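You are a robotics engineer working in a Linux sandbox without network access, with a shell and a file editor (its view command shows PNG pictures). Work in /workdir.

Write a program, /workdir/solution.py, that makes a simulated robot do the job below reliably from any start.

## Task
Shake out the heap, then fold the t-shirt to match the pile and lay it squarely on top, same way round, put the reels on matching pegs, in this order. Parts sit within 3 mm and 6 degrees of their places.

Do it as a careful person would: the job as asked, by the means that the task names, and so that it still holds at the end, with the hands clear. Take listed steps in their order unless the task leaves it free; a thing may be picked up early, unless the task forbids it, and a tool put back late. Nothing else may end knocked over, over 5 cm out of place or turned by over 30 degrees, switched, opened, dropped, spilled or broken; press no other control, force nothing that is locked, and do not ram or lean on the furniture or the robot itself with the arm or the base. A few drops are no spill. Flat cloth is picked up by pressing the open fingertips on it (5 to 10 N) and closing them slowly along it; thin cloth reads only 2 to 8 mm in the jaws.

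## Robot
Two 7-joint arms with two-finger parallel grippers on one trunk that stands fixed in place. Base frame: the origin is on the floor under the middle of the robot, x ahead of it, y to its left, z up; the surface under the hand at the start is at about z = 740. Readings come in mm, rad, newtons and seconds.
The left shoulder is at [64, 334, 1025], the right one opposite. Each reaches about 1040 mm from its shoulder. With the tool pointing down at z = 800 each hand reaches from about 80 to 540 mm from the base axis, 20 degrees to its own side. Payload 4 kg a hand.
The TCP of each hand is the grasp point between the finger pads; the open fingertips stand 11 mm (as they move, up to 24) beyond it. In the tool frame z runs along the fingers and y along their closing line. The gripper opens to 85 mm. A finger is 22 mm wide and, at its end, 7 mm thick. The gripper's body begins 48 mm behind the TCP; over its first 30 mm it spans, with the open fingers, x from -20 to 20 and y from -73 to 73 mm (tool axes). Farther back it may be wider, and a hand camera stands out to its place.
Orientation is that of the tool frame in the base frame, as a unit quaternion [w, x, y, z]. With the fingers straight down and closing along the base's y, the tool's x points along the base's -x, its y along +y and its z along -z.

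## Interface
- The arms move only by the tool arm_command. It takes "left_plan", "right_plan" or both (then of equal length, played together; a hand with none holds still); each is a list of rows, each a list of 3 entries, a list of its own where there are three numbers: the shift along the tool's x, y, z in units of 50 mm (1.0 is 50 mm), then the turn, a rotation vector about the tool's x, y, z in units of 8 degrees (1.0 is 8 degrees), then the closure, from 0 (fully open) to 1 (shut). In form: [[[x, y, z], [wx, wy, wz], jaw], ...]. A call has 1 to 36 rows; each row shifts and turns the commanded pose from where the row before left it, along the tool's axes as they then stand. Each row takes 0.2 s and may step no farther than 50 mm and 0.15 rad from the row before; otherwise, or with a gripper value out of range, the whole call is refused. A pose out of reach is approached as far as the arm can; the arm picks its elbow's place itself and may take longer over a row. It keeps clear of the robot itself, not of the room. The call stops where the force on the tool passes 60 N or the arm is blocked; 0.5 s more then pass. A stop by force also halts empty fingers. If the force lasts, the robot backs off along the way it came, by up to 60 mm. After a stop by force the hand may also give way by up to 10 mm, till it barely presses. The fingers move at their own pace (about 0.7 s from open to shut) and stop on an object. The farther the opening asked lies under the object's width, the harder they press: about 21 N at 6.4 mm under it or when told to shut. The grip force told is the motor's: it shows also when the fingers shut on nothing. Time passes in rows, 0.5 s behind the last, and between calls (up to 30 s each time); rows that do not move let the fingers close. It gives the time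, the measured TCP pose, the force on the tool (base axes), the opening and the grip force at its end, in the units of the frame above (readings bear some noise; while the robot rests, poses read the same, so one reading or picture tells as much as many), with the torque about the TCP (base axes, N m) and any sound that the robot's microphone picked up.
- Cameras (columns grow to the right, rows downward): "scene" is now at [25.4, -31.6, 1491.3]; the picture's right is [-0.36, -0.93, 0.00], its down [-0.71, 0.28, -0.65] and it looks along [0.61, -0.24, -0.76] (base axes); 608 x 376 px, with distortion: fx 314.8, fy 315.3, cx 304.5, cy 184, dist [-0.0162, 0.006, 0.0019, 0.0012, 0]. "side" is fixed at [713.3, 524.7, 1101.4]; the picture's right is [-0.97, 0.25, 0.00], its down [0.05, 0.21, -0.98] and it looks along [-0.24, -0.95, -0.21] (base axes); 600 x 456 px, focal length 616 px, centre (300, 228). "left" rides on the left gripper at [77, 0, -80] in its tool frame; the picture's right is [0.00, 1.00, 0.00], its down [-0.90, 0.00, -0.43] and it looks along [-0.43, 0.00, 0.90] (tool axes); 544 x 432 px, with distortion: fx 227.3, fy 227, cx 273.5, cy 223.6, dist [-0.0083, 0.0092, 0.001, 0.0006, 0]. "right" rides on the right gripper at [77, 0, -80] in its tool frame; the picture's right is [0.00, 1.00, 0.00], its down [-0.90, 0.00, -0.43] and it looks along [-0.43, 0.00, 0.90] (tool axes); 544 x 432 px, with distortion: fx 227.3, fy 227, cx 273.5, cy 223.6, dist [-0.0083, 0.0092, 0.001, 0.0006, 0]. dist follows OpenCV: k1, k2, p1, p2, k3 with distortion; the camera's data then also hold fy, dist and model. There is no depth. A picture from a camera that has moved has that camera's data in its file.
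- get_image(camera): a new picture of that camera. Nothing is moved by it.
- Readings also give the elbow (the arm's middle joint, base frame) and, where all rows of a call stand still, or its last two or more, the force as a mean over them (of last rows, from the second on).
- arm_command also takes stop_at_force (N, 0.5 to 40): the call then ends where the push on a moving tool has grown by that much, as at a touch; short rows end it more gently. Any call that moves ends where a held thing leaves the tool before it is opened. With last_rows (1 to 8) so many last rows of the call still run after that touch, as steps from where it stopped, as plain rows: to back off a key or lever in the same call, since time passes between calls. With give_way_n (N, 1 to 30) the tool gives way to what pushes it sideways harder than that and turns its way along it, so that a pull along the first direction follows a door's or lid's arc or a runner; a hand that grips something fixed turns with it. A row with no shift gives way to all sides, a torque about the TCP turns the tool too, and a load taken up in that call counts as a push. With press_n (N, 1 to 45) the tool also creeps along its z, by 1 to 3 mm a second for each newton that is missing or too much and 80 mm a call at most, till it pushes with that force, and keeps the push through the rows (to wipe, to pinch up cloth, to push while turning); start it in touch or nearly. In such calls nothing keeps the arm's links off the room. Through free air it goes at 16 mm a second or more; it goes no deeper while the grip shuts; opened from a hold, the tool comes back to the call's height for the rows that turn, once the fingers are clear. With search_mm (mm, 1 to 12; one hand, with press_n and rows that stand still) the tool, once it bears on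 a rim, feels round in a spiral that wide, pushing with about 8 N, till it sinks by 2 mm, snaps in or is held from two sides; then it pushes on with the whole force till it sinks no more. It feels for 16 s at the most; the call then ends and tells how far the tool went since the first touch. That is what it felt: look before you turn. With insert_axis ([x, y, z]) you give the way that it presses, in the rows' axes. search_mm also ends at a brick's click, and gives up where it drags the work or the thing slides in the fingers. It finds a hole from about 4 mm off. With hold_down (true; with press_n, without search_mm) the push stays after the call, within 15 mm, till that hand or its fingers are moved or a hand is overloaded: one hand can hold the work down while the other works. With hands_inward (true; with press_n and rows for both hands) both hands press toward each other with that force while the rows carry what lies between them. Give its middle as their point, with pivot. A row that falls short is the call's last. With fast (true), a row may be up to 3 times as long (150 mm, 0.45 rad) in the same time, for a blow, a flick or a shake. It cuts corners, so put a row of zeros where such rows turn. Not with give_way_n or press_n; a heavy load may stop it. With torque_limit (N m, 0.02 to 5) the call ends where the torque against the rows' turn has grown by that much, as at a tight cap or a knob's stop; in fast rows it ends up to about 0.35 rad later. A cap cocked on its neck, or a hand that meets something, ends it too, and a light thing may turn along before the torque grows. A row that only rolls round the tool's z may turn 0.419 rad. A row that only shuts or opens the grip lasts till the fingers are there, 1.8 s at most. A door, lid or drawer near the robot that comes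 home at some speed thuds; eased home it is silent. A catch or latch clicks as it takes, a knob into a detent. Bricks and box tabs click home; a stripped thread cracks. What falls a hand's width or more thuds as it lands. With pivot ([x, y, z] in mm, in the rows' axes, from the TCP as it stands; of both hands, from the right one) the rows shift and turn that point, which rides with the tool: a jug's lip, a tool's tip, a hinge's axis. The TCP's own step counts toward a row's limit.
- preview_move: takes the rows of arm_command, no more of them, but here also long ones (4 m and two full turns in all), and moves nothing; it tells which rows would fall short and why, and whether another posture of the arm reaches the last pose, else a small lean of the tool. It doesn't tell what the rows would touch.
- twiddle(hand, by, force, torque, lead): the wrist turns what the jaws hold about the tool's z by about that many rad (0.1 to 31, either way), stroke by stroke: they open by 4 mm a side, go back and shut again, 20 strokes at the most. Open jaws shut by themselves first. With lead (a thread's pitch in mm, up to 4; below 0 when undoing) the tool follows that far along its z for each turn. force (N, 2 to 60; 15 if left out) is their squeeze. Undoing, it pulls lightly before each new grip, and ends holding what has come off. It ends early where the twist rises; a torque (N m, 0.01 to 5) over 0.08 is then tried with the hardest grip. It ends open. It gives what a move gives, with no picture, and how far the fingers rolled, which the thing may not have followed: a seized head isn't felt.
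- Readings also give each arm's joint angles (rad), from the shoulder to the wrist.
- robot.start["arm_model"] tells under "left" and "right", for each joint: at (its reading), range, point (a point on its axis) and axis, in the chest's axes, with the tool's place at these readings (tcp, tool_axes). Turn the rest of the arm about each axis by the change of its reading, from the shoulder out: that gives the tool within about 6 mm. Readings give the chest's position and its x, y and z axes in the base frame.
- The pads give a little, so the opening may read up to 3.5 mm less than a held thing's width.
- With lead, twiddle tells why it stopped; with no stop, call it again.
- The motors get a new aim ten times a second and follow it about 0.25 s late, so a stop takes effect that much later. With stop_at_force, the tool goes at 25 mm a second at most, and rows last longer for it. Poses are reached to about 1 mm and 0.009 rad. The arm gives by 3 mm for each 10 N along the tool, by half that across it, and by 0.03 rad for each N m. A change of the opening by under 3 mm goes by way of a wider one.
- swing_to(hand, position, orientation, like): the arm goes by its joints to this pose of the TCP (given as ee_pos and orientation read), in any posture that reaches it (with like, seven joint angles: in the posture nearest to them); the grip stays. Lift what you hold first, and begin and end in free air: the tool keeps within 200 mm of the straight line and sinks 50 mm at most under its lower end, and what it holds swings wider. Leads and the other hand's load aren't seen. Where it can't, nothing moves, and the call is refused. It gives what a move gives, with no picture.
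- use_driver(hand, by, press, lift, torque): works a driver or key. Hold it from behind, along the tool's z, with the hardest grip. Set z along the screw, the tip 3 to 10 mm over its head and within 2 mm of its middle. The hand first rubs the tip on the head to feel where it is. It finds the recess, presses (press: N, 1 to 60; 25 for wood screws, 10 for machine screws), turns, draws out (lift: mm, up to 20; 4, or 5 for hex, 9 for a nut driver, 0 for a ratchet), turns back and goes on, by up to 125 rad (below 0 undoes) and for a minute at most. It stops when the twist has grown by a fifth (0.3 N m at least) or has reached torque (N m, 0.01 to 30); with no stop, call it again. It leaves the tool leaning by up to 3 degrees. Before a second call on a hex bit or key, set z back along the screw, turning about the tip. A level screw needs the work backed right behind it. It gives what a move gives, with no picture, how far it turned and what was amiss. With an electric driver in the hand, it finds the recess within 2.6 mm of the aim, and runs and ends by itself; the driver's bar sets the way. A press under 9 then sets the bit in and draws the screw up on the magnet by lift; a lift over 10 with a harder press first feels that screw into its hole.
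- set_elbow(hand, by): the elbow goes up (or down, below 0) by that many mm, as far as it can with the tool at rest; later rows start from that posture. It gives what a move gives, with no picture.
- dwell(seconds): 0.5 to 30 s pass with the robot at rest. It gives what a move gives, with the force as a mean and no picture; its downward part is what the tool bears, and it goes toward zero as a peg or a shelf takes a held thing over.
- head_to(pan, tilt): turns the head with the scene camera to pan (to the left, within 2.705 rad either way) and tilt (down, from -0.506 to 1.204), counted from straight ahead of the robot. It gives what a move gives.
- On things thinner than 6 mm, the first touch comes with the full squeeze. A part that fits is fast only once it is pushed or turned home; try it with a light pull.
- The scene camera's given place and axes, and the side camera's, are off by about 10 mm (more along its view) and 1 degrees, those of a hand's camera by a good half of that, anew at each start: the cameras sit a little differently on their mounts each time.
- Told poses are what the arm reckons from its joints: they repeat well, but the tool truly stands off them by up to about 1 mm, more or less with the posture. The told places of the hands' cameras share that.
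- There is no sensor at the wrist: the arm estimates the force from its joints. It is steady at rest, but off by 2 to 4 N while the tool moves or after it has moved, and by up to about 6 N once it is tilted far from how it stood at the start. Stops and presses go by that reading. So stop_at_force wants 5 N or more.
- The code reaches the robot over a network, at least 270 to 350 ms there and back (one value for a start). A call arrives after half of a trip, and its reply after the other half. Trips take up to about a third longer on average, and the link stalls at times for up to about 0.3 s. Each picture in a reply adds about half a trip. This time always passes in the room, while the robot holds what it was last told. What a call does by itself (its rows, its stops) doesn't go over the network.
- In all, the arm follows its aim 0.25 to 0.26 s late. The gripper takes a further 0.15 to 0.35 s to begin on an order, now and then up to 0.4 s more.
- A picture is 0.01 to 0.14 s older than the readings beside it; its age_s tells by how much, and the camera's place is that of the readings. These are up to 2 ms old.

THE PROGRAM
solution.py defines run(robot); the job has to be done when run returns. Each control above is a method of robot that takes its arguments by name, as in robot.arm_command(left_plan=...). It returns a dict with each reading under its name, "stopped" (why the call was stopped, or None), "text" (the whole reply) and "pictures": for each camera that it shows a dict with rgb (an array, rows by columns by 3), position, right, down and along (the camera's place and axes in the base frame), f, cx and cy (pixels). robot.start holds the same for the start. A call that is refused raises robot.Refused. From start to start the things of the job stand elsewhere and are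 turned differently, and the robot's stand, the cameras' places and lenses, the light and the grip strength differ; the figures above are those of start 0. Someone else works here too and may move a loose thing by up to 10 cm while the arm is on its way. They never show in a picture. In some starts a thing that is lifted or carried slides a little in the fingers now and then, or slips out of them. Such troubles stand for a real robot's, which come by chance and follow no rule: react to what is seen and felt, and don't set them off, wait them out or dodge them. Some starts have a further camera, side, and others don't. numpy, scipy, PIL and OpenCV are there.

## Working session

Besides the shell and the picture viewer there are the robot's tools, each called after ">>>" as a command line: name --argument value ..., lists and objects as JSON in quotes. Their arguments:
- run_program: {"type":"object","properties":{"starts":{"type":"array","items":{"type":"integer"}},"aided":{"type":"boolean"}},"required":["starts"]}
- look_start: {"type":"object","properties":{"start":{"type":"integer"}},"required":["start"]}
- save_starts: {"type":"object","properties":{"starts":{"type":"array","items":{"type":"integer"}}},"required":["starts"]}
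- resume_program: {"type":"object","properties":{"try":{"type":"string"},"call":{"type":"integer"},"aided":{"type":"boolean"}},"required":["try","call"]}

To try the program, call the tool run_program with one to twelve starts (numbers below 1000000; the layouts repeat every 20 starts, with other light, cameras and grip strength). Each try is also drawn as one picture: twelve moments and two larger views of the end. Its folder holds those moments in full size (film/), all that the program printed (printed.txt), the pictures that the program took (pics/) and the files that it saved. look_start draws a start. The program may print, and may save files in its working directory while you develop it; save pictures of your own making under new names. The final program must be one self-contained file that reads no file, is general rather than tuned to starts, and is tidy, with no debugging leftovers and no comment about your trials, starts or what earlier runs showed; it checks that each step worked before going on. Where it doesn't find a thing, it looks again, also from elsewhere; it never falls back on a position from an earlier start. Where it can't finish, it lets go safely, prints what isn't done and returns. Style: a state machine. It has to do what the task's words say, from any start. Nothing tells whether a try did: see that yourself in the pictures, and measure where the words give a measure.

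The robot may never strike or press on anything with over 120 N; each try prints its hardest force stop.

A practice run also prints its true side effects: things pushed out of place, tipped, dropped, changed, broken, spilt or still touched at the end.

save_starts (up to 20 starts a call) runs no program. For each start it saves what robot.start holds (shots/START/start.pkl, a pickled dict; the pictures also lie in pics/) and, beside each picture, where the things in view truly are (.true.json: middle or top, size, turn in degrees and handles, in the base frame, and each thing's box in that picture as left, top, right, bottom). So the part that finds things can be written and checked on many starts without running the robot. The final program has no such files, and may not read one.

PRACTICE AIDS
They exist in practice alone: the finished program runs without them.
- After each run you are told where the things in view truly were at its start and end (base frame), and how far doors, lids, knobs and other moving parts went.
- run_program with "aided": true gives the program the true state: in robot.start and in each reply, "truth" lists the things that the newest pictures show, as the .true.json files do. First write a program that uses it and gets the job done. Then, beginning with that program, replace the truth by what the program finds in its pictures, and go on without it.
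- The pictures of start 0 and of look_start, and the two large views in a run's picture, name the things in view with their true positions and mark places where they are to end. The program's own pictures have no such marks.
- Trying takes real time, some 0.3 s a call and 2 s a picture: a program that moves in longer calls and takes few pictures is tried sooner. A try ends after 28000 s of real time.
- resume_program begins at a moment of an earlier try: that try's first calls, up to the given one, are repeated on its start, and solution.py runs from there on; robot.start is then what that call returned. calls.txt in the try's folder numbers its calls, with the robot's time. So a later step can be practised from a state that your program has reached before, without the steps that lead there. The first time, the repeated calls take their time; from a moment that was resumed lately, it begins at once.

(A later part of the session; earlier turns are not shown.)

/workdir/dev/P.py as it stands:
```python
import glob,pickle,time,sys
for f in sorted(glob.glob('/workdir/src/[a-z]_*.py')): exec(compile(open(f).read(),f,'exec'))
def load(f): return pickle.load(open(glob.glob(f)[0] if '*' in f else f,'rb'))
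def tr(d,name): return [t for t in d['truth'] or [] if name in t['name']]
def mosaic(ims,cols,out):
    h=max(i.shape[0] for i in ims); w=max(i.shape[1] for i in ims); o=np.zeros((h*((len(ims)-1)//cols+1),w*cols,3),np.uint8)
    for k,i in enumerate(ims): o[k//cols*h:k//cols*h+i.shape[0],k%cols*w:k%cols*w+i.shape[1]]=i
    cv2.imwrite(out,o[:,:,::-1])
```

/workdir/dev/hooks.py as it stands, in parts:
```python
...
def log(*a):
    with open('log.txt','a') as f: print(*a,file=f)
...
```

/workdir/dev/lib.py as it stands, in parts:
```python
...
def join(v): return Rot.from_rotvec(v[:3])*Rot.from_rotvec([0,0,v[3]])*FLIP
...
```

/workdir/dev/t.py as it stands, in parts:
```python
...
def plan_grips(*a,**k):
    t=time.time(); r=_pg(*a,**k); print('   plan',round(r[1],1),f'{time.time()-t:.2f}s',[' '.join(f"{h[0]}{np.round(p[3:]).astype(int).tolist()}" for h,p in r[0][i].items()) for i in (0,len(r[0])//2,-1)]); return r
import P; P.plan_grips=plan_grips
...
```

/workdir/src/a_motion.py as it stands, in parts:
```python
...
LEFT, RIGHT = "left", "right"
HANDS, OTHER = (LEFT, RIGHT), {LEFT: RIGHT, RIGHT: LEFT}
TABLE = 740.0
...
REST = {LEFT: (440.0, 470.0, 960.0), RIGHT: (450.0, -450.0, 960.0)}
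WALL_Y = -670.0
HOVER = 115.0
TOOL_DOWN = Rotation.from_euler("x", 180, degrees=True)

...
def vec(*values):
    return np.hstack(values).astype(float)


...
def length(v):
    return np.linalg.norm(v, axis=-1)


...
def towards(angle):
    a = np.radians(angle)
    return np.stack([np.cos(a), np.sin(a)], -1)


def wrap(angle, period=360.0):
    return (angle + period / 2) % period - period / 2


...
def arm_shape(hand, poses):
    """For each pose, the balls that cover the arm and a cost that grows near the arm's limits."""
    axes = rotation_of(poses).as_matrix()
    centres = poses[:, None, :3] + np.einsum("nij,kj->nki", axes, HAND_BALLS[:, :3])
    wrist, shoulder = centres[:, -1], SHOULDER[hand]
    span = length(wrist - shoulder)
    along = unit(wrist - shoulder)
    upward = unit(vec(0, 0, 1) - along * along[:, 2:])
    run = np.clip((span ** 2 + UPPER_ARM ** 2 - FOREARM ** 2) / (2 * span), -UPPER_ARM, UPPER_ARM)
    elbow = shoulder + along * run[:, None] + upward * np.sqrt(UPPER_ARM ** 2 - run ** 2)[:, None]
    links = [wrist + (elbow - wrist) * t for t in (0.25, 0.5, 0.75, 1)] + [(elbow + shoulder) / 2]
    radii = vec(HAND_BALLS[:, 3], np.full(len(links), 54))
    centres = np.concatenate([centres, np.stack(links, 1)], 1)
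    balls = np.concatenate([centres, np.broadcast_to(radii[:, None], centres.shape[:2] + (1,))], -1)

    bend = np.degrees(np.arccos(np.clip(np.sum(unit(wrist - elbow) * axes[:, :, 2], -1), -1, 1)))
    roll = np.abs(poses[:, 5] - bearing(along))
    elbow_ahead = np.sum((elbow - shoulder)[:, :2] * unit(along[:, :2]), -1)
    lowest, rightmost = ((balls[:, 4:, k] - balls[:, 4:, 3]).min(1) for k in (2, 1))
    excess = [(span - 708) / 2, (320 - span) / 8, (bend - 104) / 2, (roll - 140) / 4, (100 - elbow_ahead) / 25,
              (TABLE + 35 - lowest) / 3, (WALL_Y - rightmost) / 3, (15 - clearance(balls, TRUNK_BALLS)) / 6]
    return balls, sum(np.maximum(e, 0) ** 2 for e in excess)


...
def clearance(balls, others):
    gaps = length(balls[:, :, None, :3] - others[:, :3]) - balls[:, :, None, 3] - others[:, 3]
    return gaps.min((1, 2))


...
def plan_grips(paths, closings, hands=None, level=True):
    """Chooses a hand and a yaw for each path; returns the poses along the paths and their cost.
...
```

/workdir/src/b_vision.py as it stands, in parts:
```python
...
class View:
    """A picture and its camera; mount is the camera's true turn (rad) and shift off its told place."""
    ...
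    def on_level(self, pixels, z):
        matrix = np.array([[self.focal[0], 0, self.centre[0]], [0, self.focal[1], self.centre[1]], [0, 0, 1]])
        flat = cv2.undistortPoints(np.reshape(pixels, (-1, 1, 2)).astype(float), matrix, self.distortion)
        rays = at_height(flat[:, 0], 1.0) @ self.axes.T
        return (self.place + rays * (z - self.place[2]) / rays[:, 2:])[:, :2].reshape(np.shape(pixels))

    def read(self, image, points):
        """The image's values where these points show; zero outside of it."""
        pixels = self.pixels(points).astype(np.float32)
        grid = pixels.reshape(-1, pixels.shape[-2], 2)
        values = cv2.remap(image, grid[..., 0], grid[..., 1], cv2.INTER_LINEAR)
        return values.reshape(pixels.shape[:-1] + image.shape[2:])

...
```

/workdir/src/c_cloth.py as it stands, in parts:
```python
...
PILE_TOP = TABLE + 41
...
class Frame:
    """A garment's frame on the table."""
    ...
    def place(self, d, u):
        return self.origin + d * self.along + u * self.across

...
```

View /workdir/v/a.png

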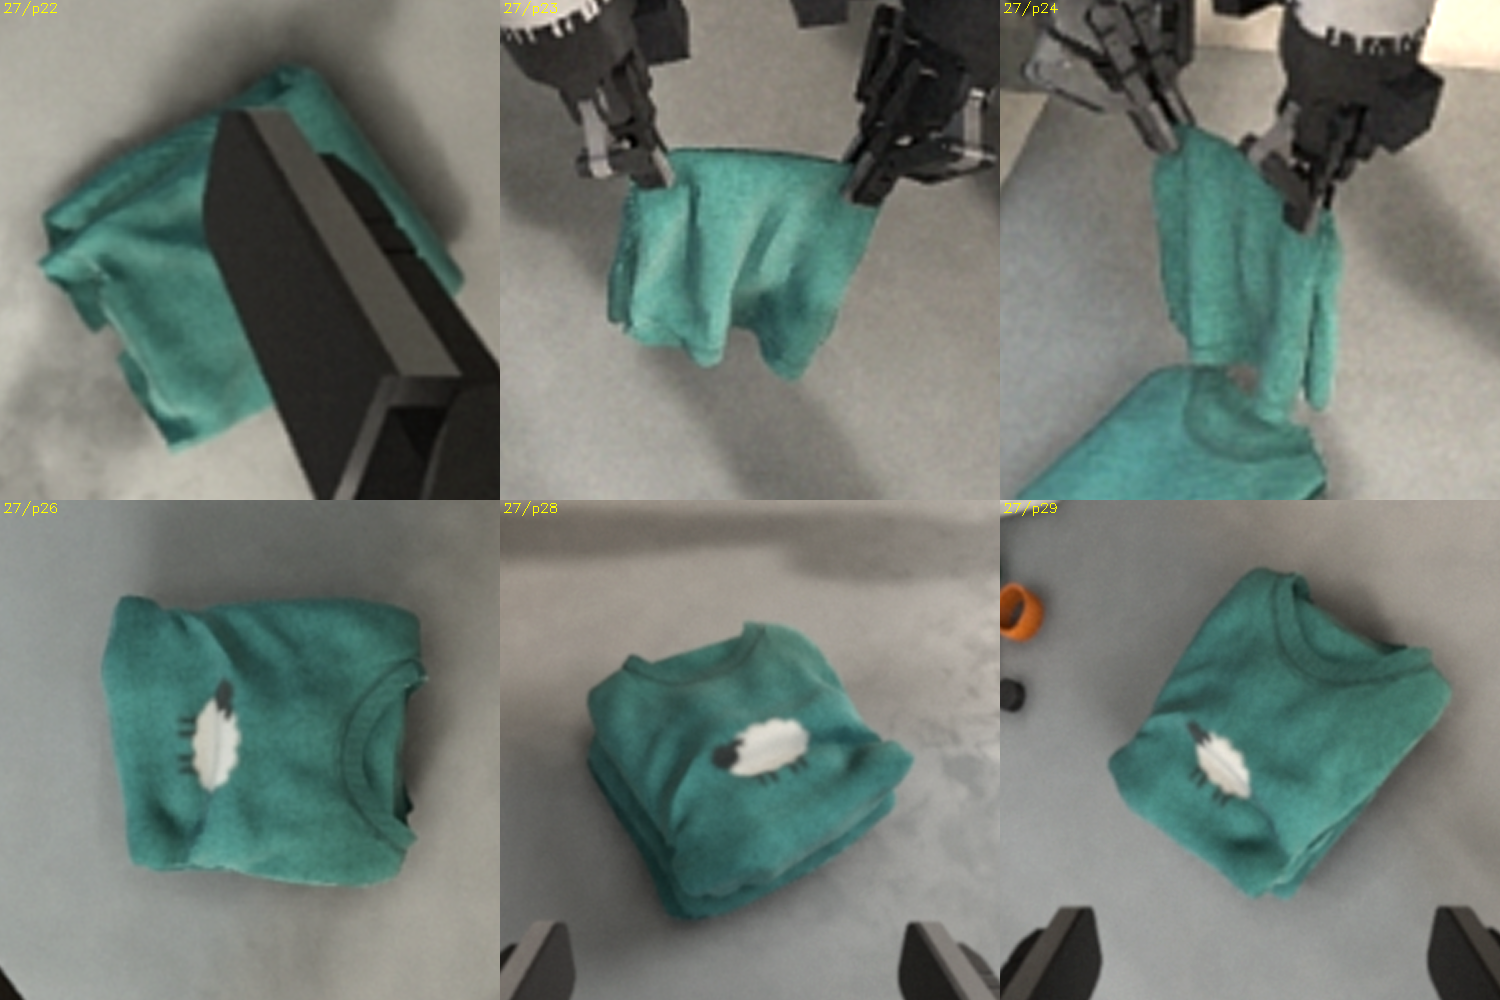

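```bash
cd /workdir/dev; python3 - <<'E'
from P import *
d=load('../runs/011_start25/p24_scene*'); v=View(d['pic']); a=cv2.resize(v.rgb,None,fx=1.6,fy=1.6)
d2=load('../runs/011_start25/p06_scene*'); b=cv2.resize(d2['pic']['rgb'],None,fx=1.0,fy=1.0)
mosaic([a,b],2,'../v/a.png')
for t in d['truth']: print(t['name'],t['centre'],t.get('size'),t.get('foot_top_z'))
print(tr(d,'mended'))
import re
piles={}
for f in glob.glob('../runs/01[01]_start*/log.txt'):
    s=int(re.search(r'start(\d+)',f)[1])%20
    m=re.search(r'pile \[ *(\d+)\. +(\d+)\.\] (-?\d+) lane (\S+)',open(f).read()); piles[s]=tuple(map(float,m.groups()))
print(sorted(piles.items())); pickle.dump(piles,open('piles.pkl','wb'))
E
```

```text
mended teal t-shirt [657.0, 307.0, 798.0] None None
blue darning wool reel [465.0, -398.0, 758.0] [34.0, 34.0, 36.0] [740.0, 776.0]
green darning wool reel [581.0, -541.0, 758.0] [34.0, 34.0, 36.0] [740.0, 776.0]
orange darning wool reel [586.0, -430.0, 758.0] [34.0, 34.0, 36.0] [740.0, 776.0]
purple darning wool reel [682.0, -566.0, 758.0] [34.0, 34.0, 36.0] [740.0, 776.0]
red darning wool reel [641.0, -408.0, 758.0] [34.0, 34.0, 36.0] [740.0, 776.0]
yellow darning wool reel [532.0, -436.0, 758.0] [34.0, 34.0, 36.0] [740.0, 776.0]
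black pressure disc [485.0, 565.0, 747.0] [33.0, 33.0, 14.0] [740.0, 754.0]
green punch barrel [515.0, 670.0, 810.0] [46.0, 53.0, 44.0] [788.0, 832.0]
orange grip ring [568.0, 562.0, 750.0] [50.0, 50.0, 20.0] [740.0, 760.0]
dark green screw cap [620.0, 630.0, 762.0] [49.0, 49.0, 44.0] [740.0, 784.0]
folded teal t-shirt [644.0, 299.0, 770.0] [180.0, 199.0, 20.0] [760.0, 781.0]
folded teal t-shirt [645.0, 307.0, 750.0] [180.0, 199.0, 20.0] [737.0, 762.0]
clear guard tube [485.0, 775.0, 757.0] [34.0, 34.0, 35.0] [740.0, 775.0]
[{'name': 'mended teal t-shirt', 'centre': [657.0, 307.0, 798.0], 'corners': [[570.0, 321.0, 809.0], [612.0, 194.0, 799.0], [765.0, 278.0, 781.0], [690.0, 428.0, 754.0]], 'top_z': 833.0, 'own_corners': [[685.0, 319.0, 783.0], [715.0, 323.0, 787.0], [684.0, 282.0, 803.0], [701.0, 415.0, 745.0]], 'lies_open': 0.27, 'neck': [735.0, 336.0, 781.0]}]
[(0, (427.0, 274.0, -157.0, -85.77266812338553)), (1, (438.0, 273.0, -178.0, -86.73445172251672)), (2, (545.0, 291.0, 177.0, -69.18586608500141)), (3, (495.0, 259.0, 172.0, -100.0)), (4, (435.0, 280.0, -179.0, -80.04335896981951)), (5, (645.0, 299.0, -153.0, -61.272517000438256)), (6, (425.0, 273.0, -162.0, -87.16441497604234)), (7, (441.0, 268.0, 149.0, -92.1714706035869)), (8, (667.0, 366.0, 165.0, -50.0)), (9, (556.0, 353.0, -157.0, -50.0)), (10, (443.0, 281.0, -175.0, -78.53394374692334)), (11, (556.0, 328.0, 160.0, -50.0)), (12, (661.0, 349.0, -176.0, -50.0)), (13, (522.0, 341.0, -163.0, -50.0)), (14, (571.0, 341.0, -156.0, -50.0)), (15, (623.0, 298.0, -146.0, -61.570395452743014)), (16, (660.0, 330.0, -147.0, -50.0)), (17, (425.0, 276.0, -158.0, -84.03087053346923)), (18, (553.0, 294.0, -152.0, -66.15654646416624)), (19, (609.0, 387.0, 172.0, -50.0))]
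```

View /workdir/v/a.png

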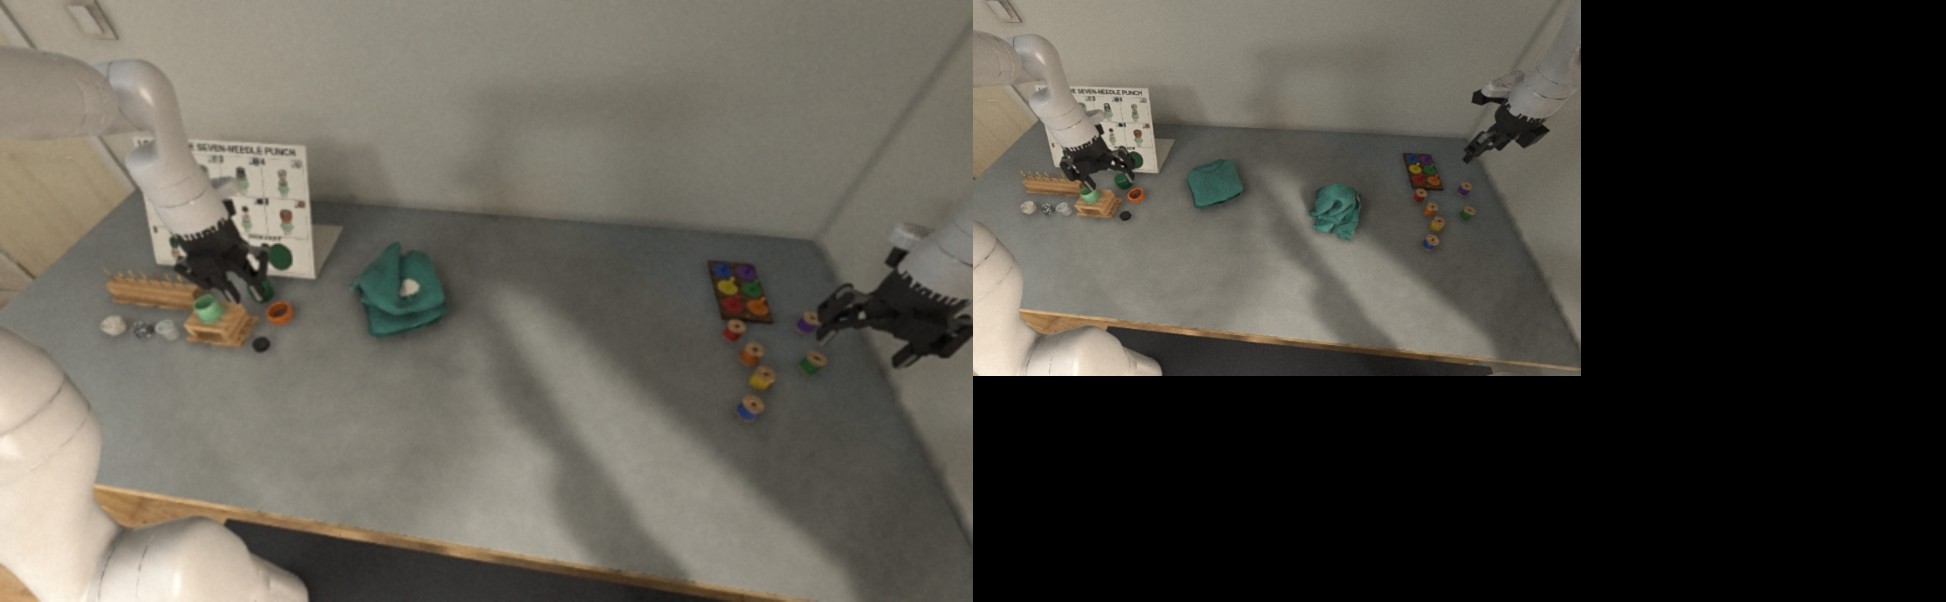

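```bash
cd /workdir/dev; python3 - <<'E'
from P import *
d=load('../runs/011_start25/p24_scene*'); v=View(d['pic'])
for p in ((316,278),(342,227)): print(v.on_level(np.array([p])/1.6,740).round())
for z in (950,1000,1030,1060): print(z,v.on_level(np.array([(305,147)])/1.6,z).round())
E
cd ..; python3 - <<'E'
p='src/a_motion.py'; s=open(p).read()
s=s.replace('''WALL_Y = -670.0
''','''WALL_Y = -670.0
CLUTTER = ((440.0, 530.0, TABLE + 110), (650.0, 530.0, TABLE + 290))
''')
s=s.replace('''    excess = [(span''','''    off_clutter = np.min([length(np.maximum((corner - centres) * (1, 1, -1), 0)) - radii for corner in CLUTTER], (0, 2))
    excess = [(20 - off_clutter) / 4, (span''')
open(p,'w').write(s)
E
cd dev; cat > q.py <<'E'
from P import *
piles=load('piles.pkl')
def paths(f,P,half=68,l=165,over=22):
    turn=wrap(P.angle-f.angle+180); out=[]
    for u in (half,-half):
        held=f.place(160,u); goal=P.place(165,-u*1.03); n=-f.along; nt=-P.along
        out.append([vec(held-n*30,TABLE,n*16,0),vec(held+n*l*0.05,TABLE+l*0.45,n*12,0),vec(held+n*l*0.5,TABLE+l*0.95,0,0,0),vec(held+n*l*0.6,PILE_TOP+l+30,0,0,0),
              vec(goal+nt*(l+over),PILE_TOP+l+30,0,0,turn),vec(goal+nt*(l+over),PILE_TOP+l-18,nt*5,turn),vec(goal+nt*l*0.62,PILE_TOP+l*0.68,nt*15,turn),vec(goal+nt*l*0.24,PILE_TOP+l*0.33,nt*28,turn),vec(goal,PILE_TOP+16,nt*35,turn)])
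    return out
for s,(x,y,a,lane) in sorted(piles.items(),key=lambda e:e[1]):
    P=Frame(vec(x,y)-97.5*towards(a),a); f=Frame((335,lane),0); ps=paths(f,P)
    stops,c=plan_grips(ps,[0,0],HANDS)
    cs=[' '.join(str(int(arm_shape(h,st[h][None])[1][0])) for h in HANDS)+'/'+str(int(clearance(arm_shape(LEFT,st[LEFT][None])[0],arm_shape(RIGHT,st[RIGHT][None])[0][0])[0])) for st in stops[3:]]
    print(s,int(x),int(y),int(wrap(a+180)),round(c),cs,[' '.join(f"{np.round(p[3:]).astype(int).tolist()}" for h,p in stops[i].items()).replace(' ','') for i in (0,5,-1)])
E
python3 q.py
```

```text
[[676. 520.]]
[[862. 527.]]
950 [[895. 577.]]
1000 [[815. 525.]]
1030 [[768. 494.]]
1060 [[720. 463.]]
6 425 273 18 12 ['0 0/50', '0 0/54', '0 0/41', '0 0/39', '0 0/37', '0 0/35'] ['[-16,-13,90][-16,13,-90]', '[1,-4,108][16,13,-72]', '[-3,6,108][21,18,-72]']
17 425 276 22 12 ['0 0/50', '0 0/52', '0 0/38', '0 0/39', '0 0/36', '0 0/52'] ['[-16,-13,90][-16,13,-90]', '[1,-4,112][16,13,-68]', '[-3,6,112][28,23,-68]']
0 427 274 23 12 ['0 0/50', '0 0/51', '0 0/39', '0 0/40', '0 0/37', '0 0/47'] ['[-16,-13,90][-16,13,-90]', '[5,-4,113][16,13,-67]', '[-3,7,113][28,23,-67]']
4 435 280 1 17 ['0 0/42', '0 0/64', '0 0/41', '0 0/43', '0 0/83', '0 0/73'] ['[-16,-13,90][-16,13,-90]', '[5,-4,91][7,12,-89]', '[1,-7,91][0,20,-89]']
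1 438 273 2 16 ['0 0/50', '0 0/43', '0 0/38', '0 0/41', '0 0/63', '0 0/75'] ['[-16,-13,90][-16,13,-90]', '[4,-6,92][11,9,-88]', '[1,-7,92][4,21,-88]']
7 441 268 -31 19 ['0 0/38', '0 0/36', '0 0/40', '0 0/42', '0 0/38', '0 0/35'] ['[-14,-24,90][-16,13,90]', '[-12,-21,59][7,0,59]', '[5,-28,59][7,0,59]']
10 443 281 5 14 ['0 0/42', '0 0/66', '0 0/37', '0 0/42', '0 0/56', '0 0/68'] ['[-16,-13,90][-16,13,-90]', '[4,-6,95][11,9,-85]', '[1,-7,95][11,18,-85]']
3 495 259 -8 16 ['0 0/38', '0 0/37', '0 0/40', '0 0/39', '0 0/34', '0 0/39'] ['[-14,-24,90][-16,13,90]', '[4,-21,82][11,9,82]', '[11,-18,82][26,10,82]']
13 522 341 17 15 ['0 0/41', '0 0/117', '0 0/60', '0 0/43', '0 0/38', '0 0/40'] ['[-16,-13,90][-16,13,-90]', '[5,1,107][28,23,-73]', '[13,-5,107][33,10,-73]']
2 545 291 -3 14 ['0 0/42', '0 0/83', '0 0/56', '0 0/45', '0 0/47', '0 0/63'] ['[-16,-13,90][-16,13,-90]', '[5,0,87][21,18,-93]', '[20,-7,87][2,14,-93]']
18 553 294 28 15 ['0 0/42', '0 0/108', '0 0/49', '0 0/40', '0 0/45', '0 0/37'] ['[-16,-13,90][-16,13,-90]', '[4,2,118][28,23,-62]', '[13,5,118][28,23,-62]']
11 556 328 -20 21 ['0 0/37', '0 0/39', '0 0/40', '0 0/40', '0 0/32', '0 0/30'] ['[-14,-24,90][-16,13,90]', '[-3,-8,70][21,18,70]', '[1,-7,70][36,0,70]']
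9 556 353 23 19 ['0 0/41', '0 0/117', '0 0/70', '0 0/39', '0 0/40', '0 0/49'] ['[-16,-13,90][-16,13,-90]', '[7,2,113][34,28,-67]', '[20,-7,113][32,14,-67]']
14 571 341 24 19 ['0 0/41', '0 0/117', '0 0/57', '0 0/38', '0 0/41', '0 0/50'] ['[-16,-13,90][-16,13,-90]', '[13,5,114][34,28,-66]', '[20,-7,114][32,14,-66]']
19 609 387 -8 33 ['0 0/41', '0 0/97', '0 0/71', '0 0/88', '0 0/97', '0 1/93'] ['[-16,-13,90][-16,13,-90]', '[2,16,82][22,38,-98]', '[28,0,82][4,32,-98]']
15 623 298 34 20 ['0 0/41', '0 0/88', '0 0/71', '0 0/43', '0 0/38', '0 0/42'] ['[-16,-13,90][-16,13,-90]', '[5,4,124][40,33,-56]', '[28,0,124][29,20,-56]']
5 645 299 27 20 ['0 0/41', '0 0/102', '0 0/77', '0 0/37', '0 0/38', '0 0/55'] ['[-16,-13,90][-16,13,-90]', '[5,4,117][40,33,-63]', '[28,0,117][28,23,-63]']
16 660 330 33 28 ['0 0/41', '0 0/97', '0 0/38', '0 0/39', '0 0/39', '0 0/41'] ['[-16,-13,90][-16,13,-90]', '[4,21,123][47,40,-57]', '[28,0,123][29,19,-57]']
12 661 349 4 24 ['0 0/41', '0 0/116', '0 0/61', '0 0/37', '0 0/39', '0 0/38'] ['[-16,-13,90][-16,13,-90]', '[16,13,94][40,33,-86]', '[13,-5,94][26,10,-86]']
8 667 366 -15 43 ['0 0/37', '0 0/58', '0 0/28', '0 0/36', '1 0/33', '4 0/30'] ['[-14,-24,90][-16,13,90]', '[14,0,75][34,28,75]', '[26,-10,75][49,18,75]']
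```

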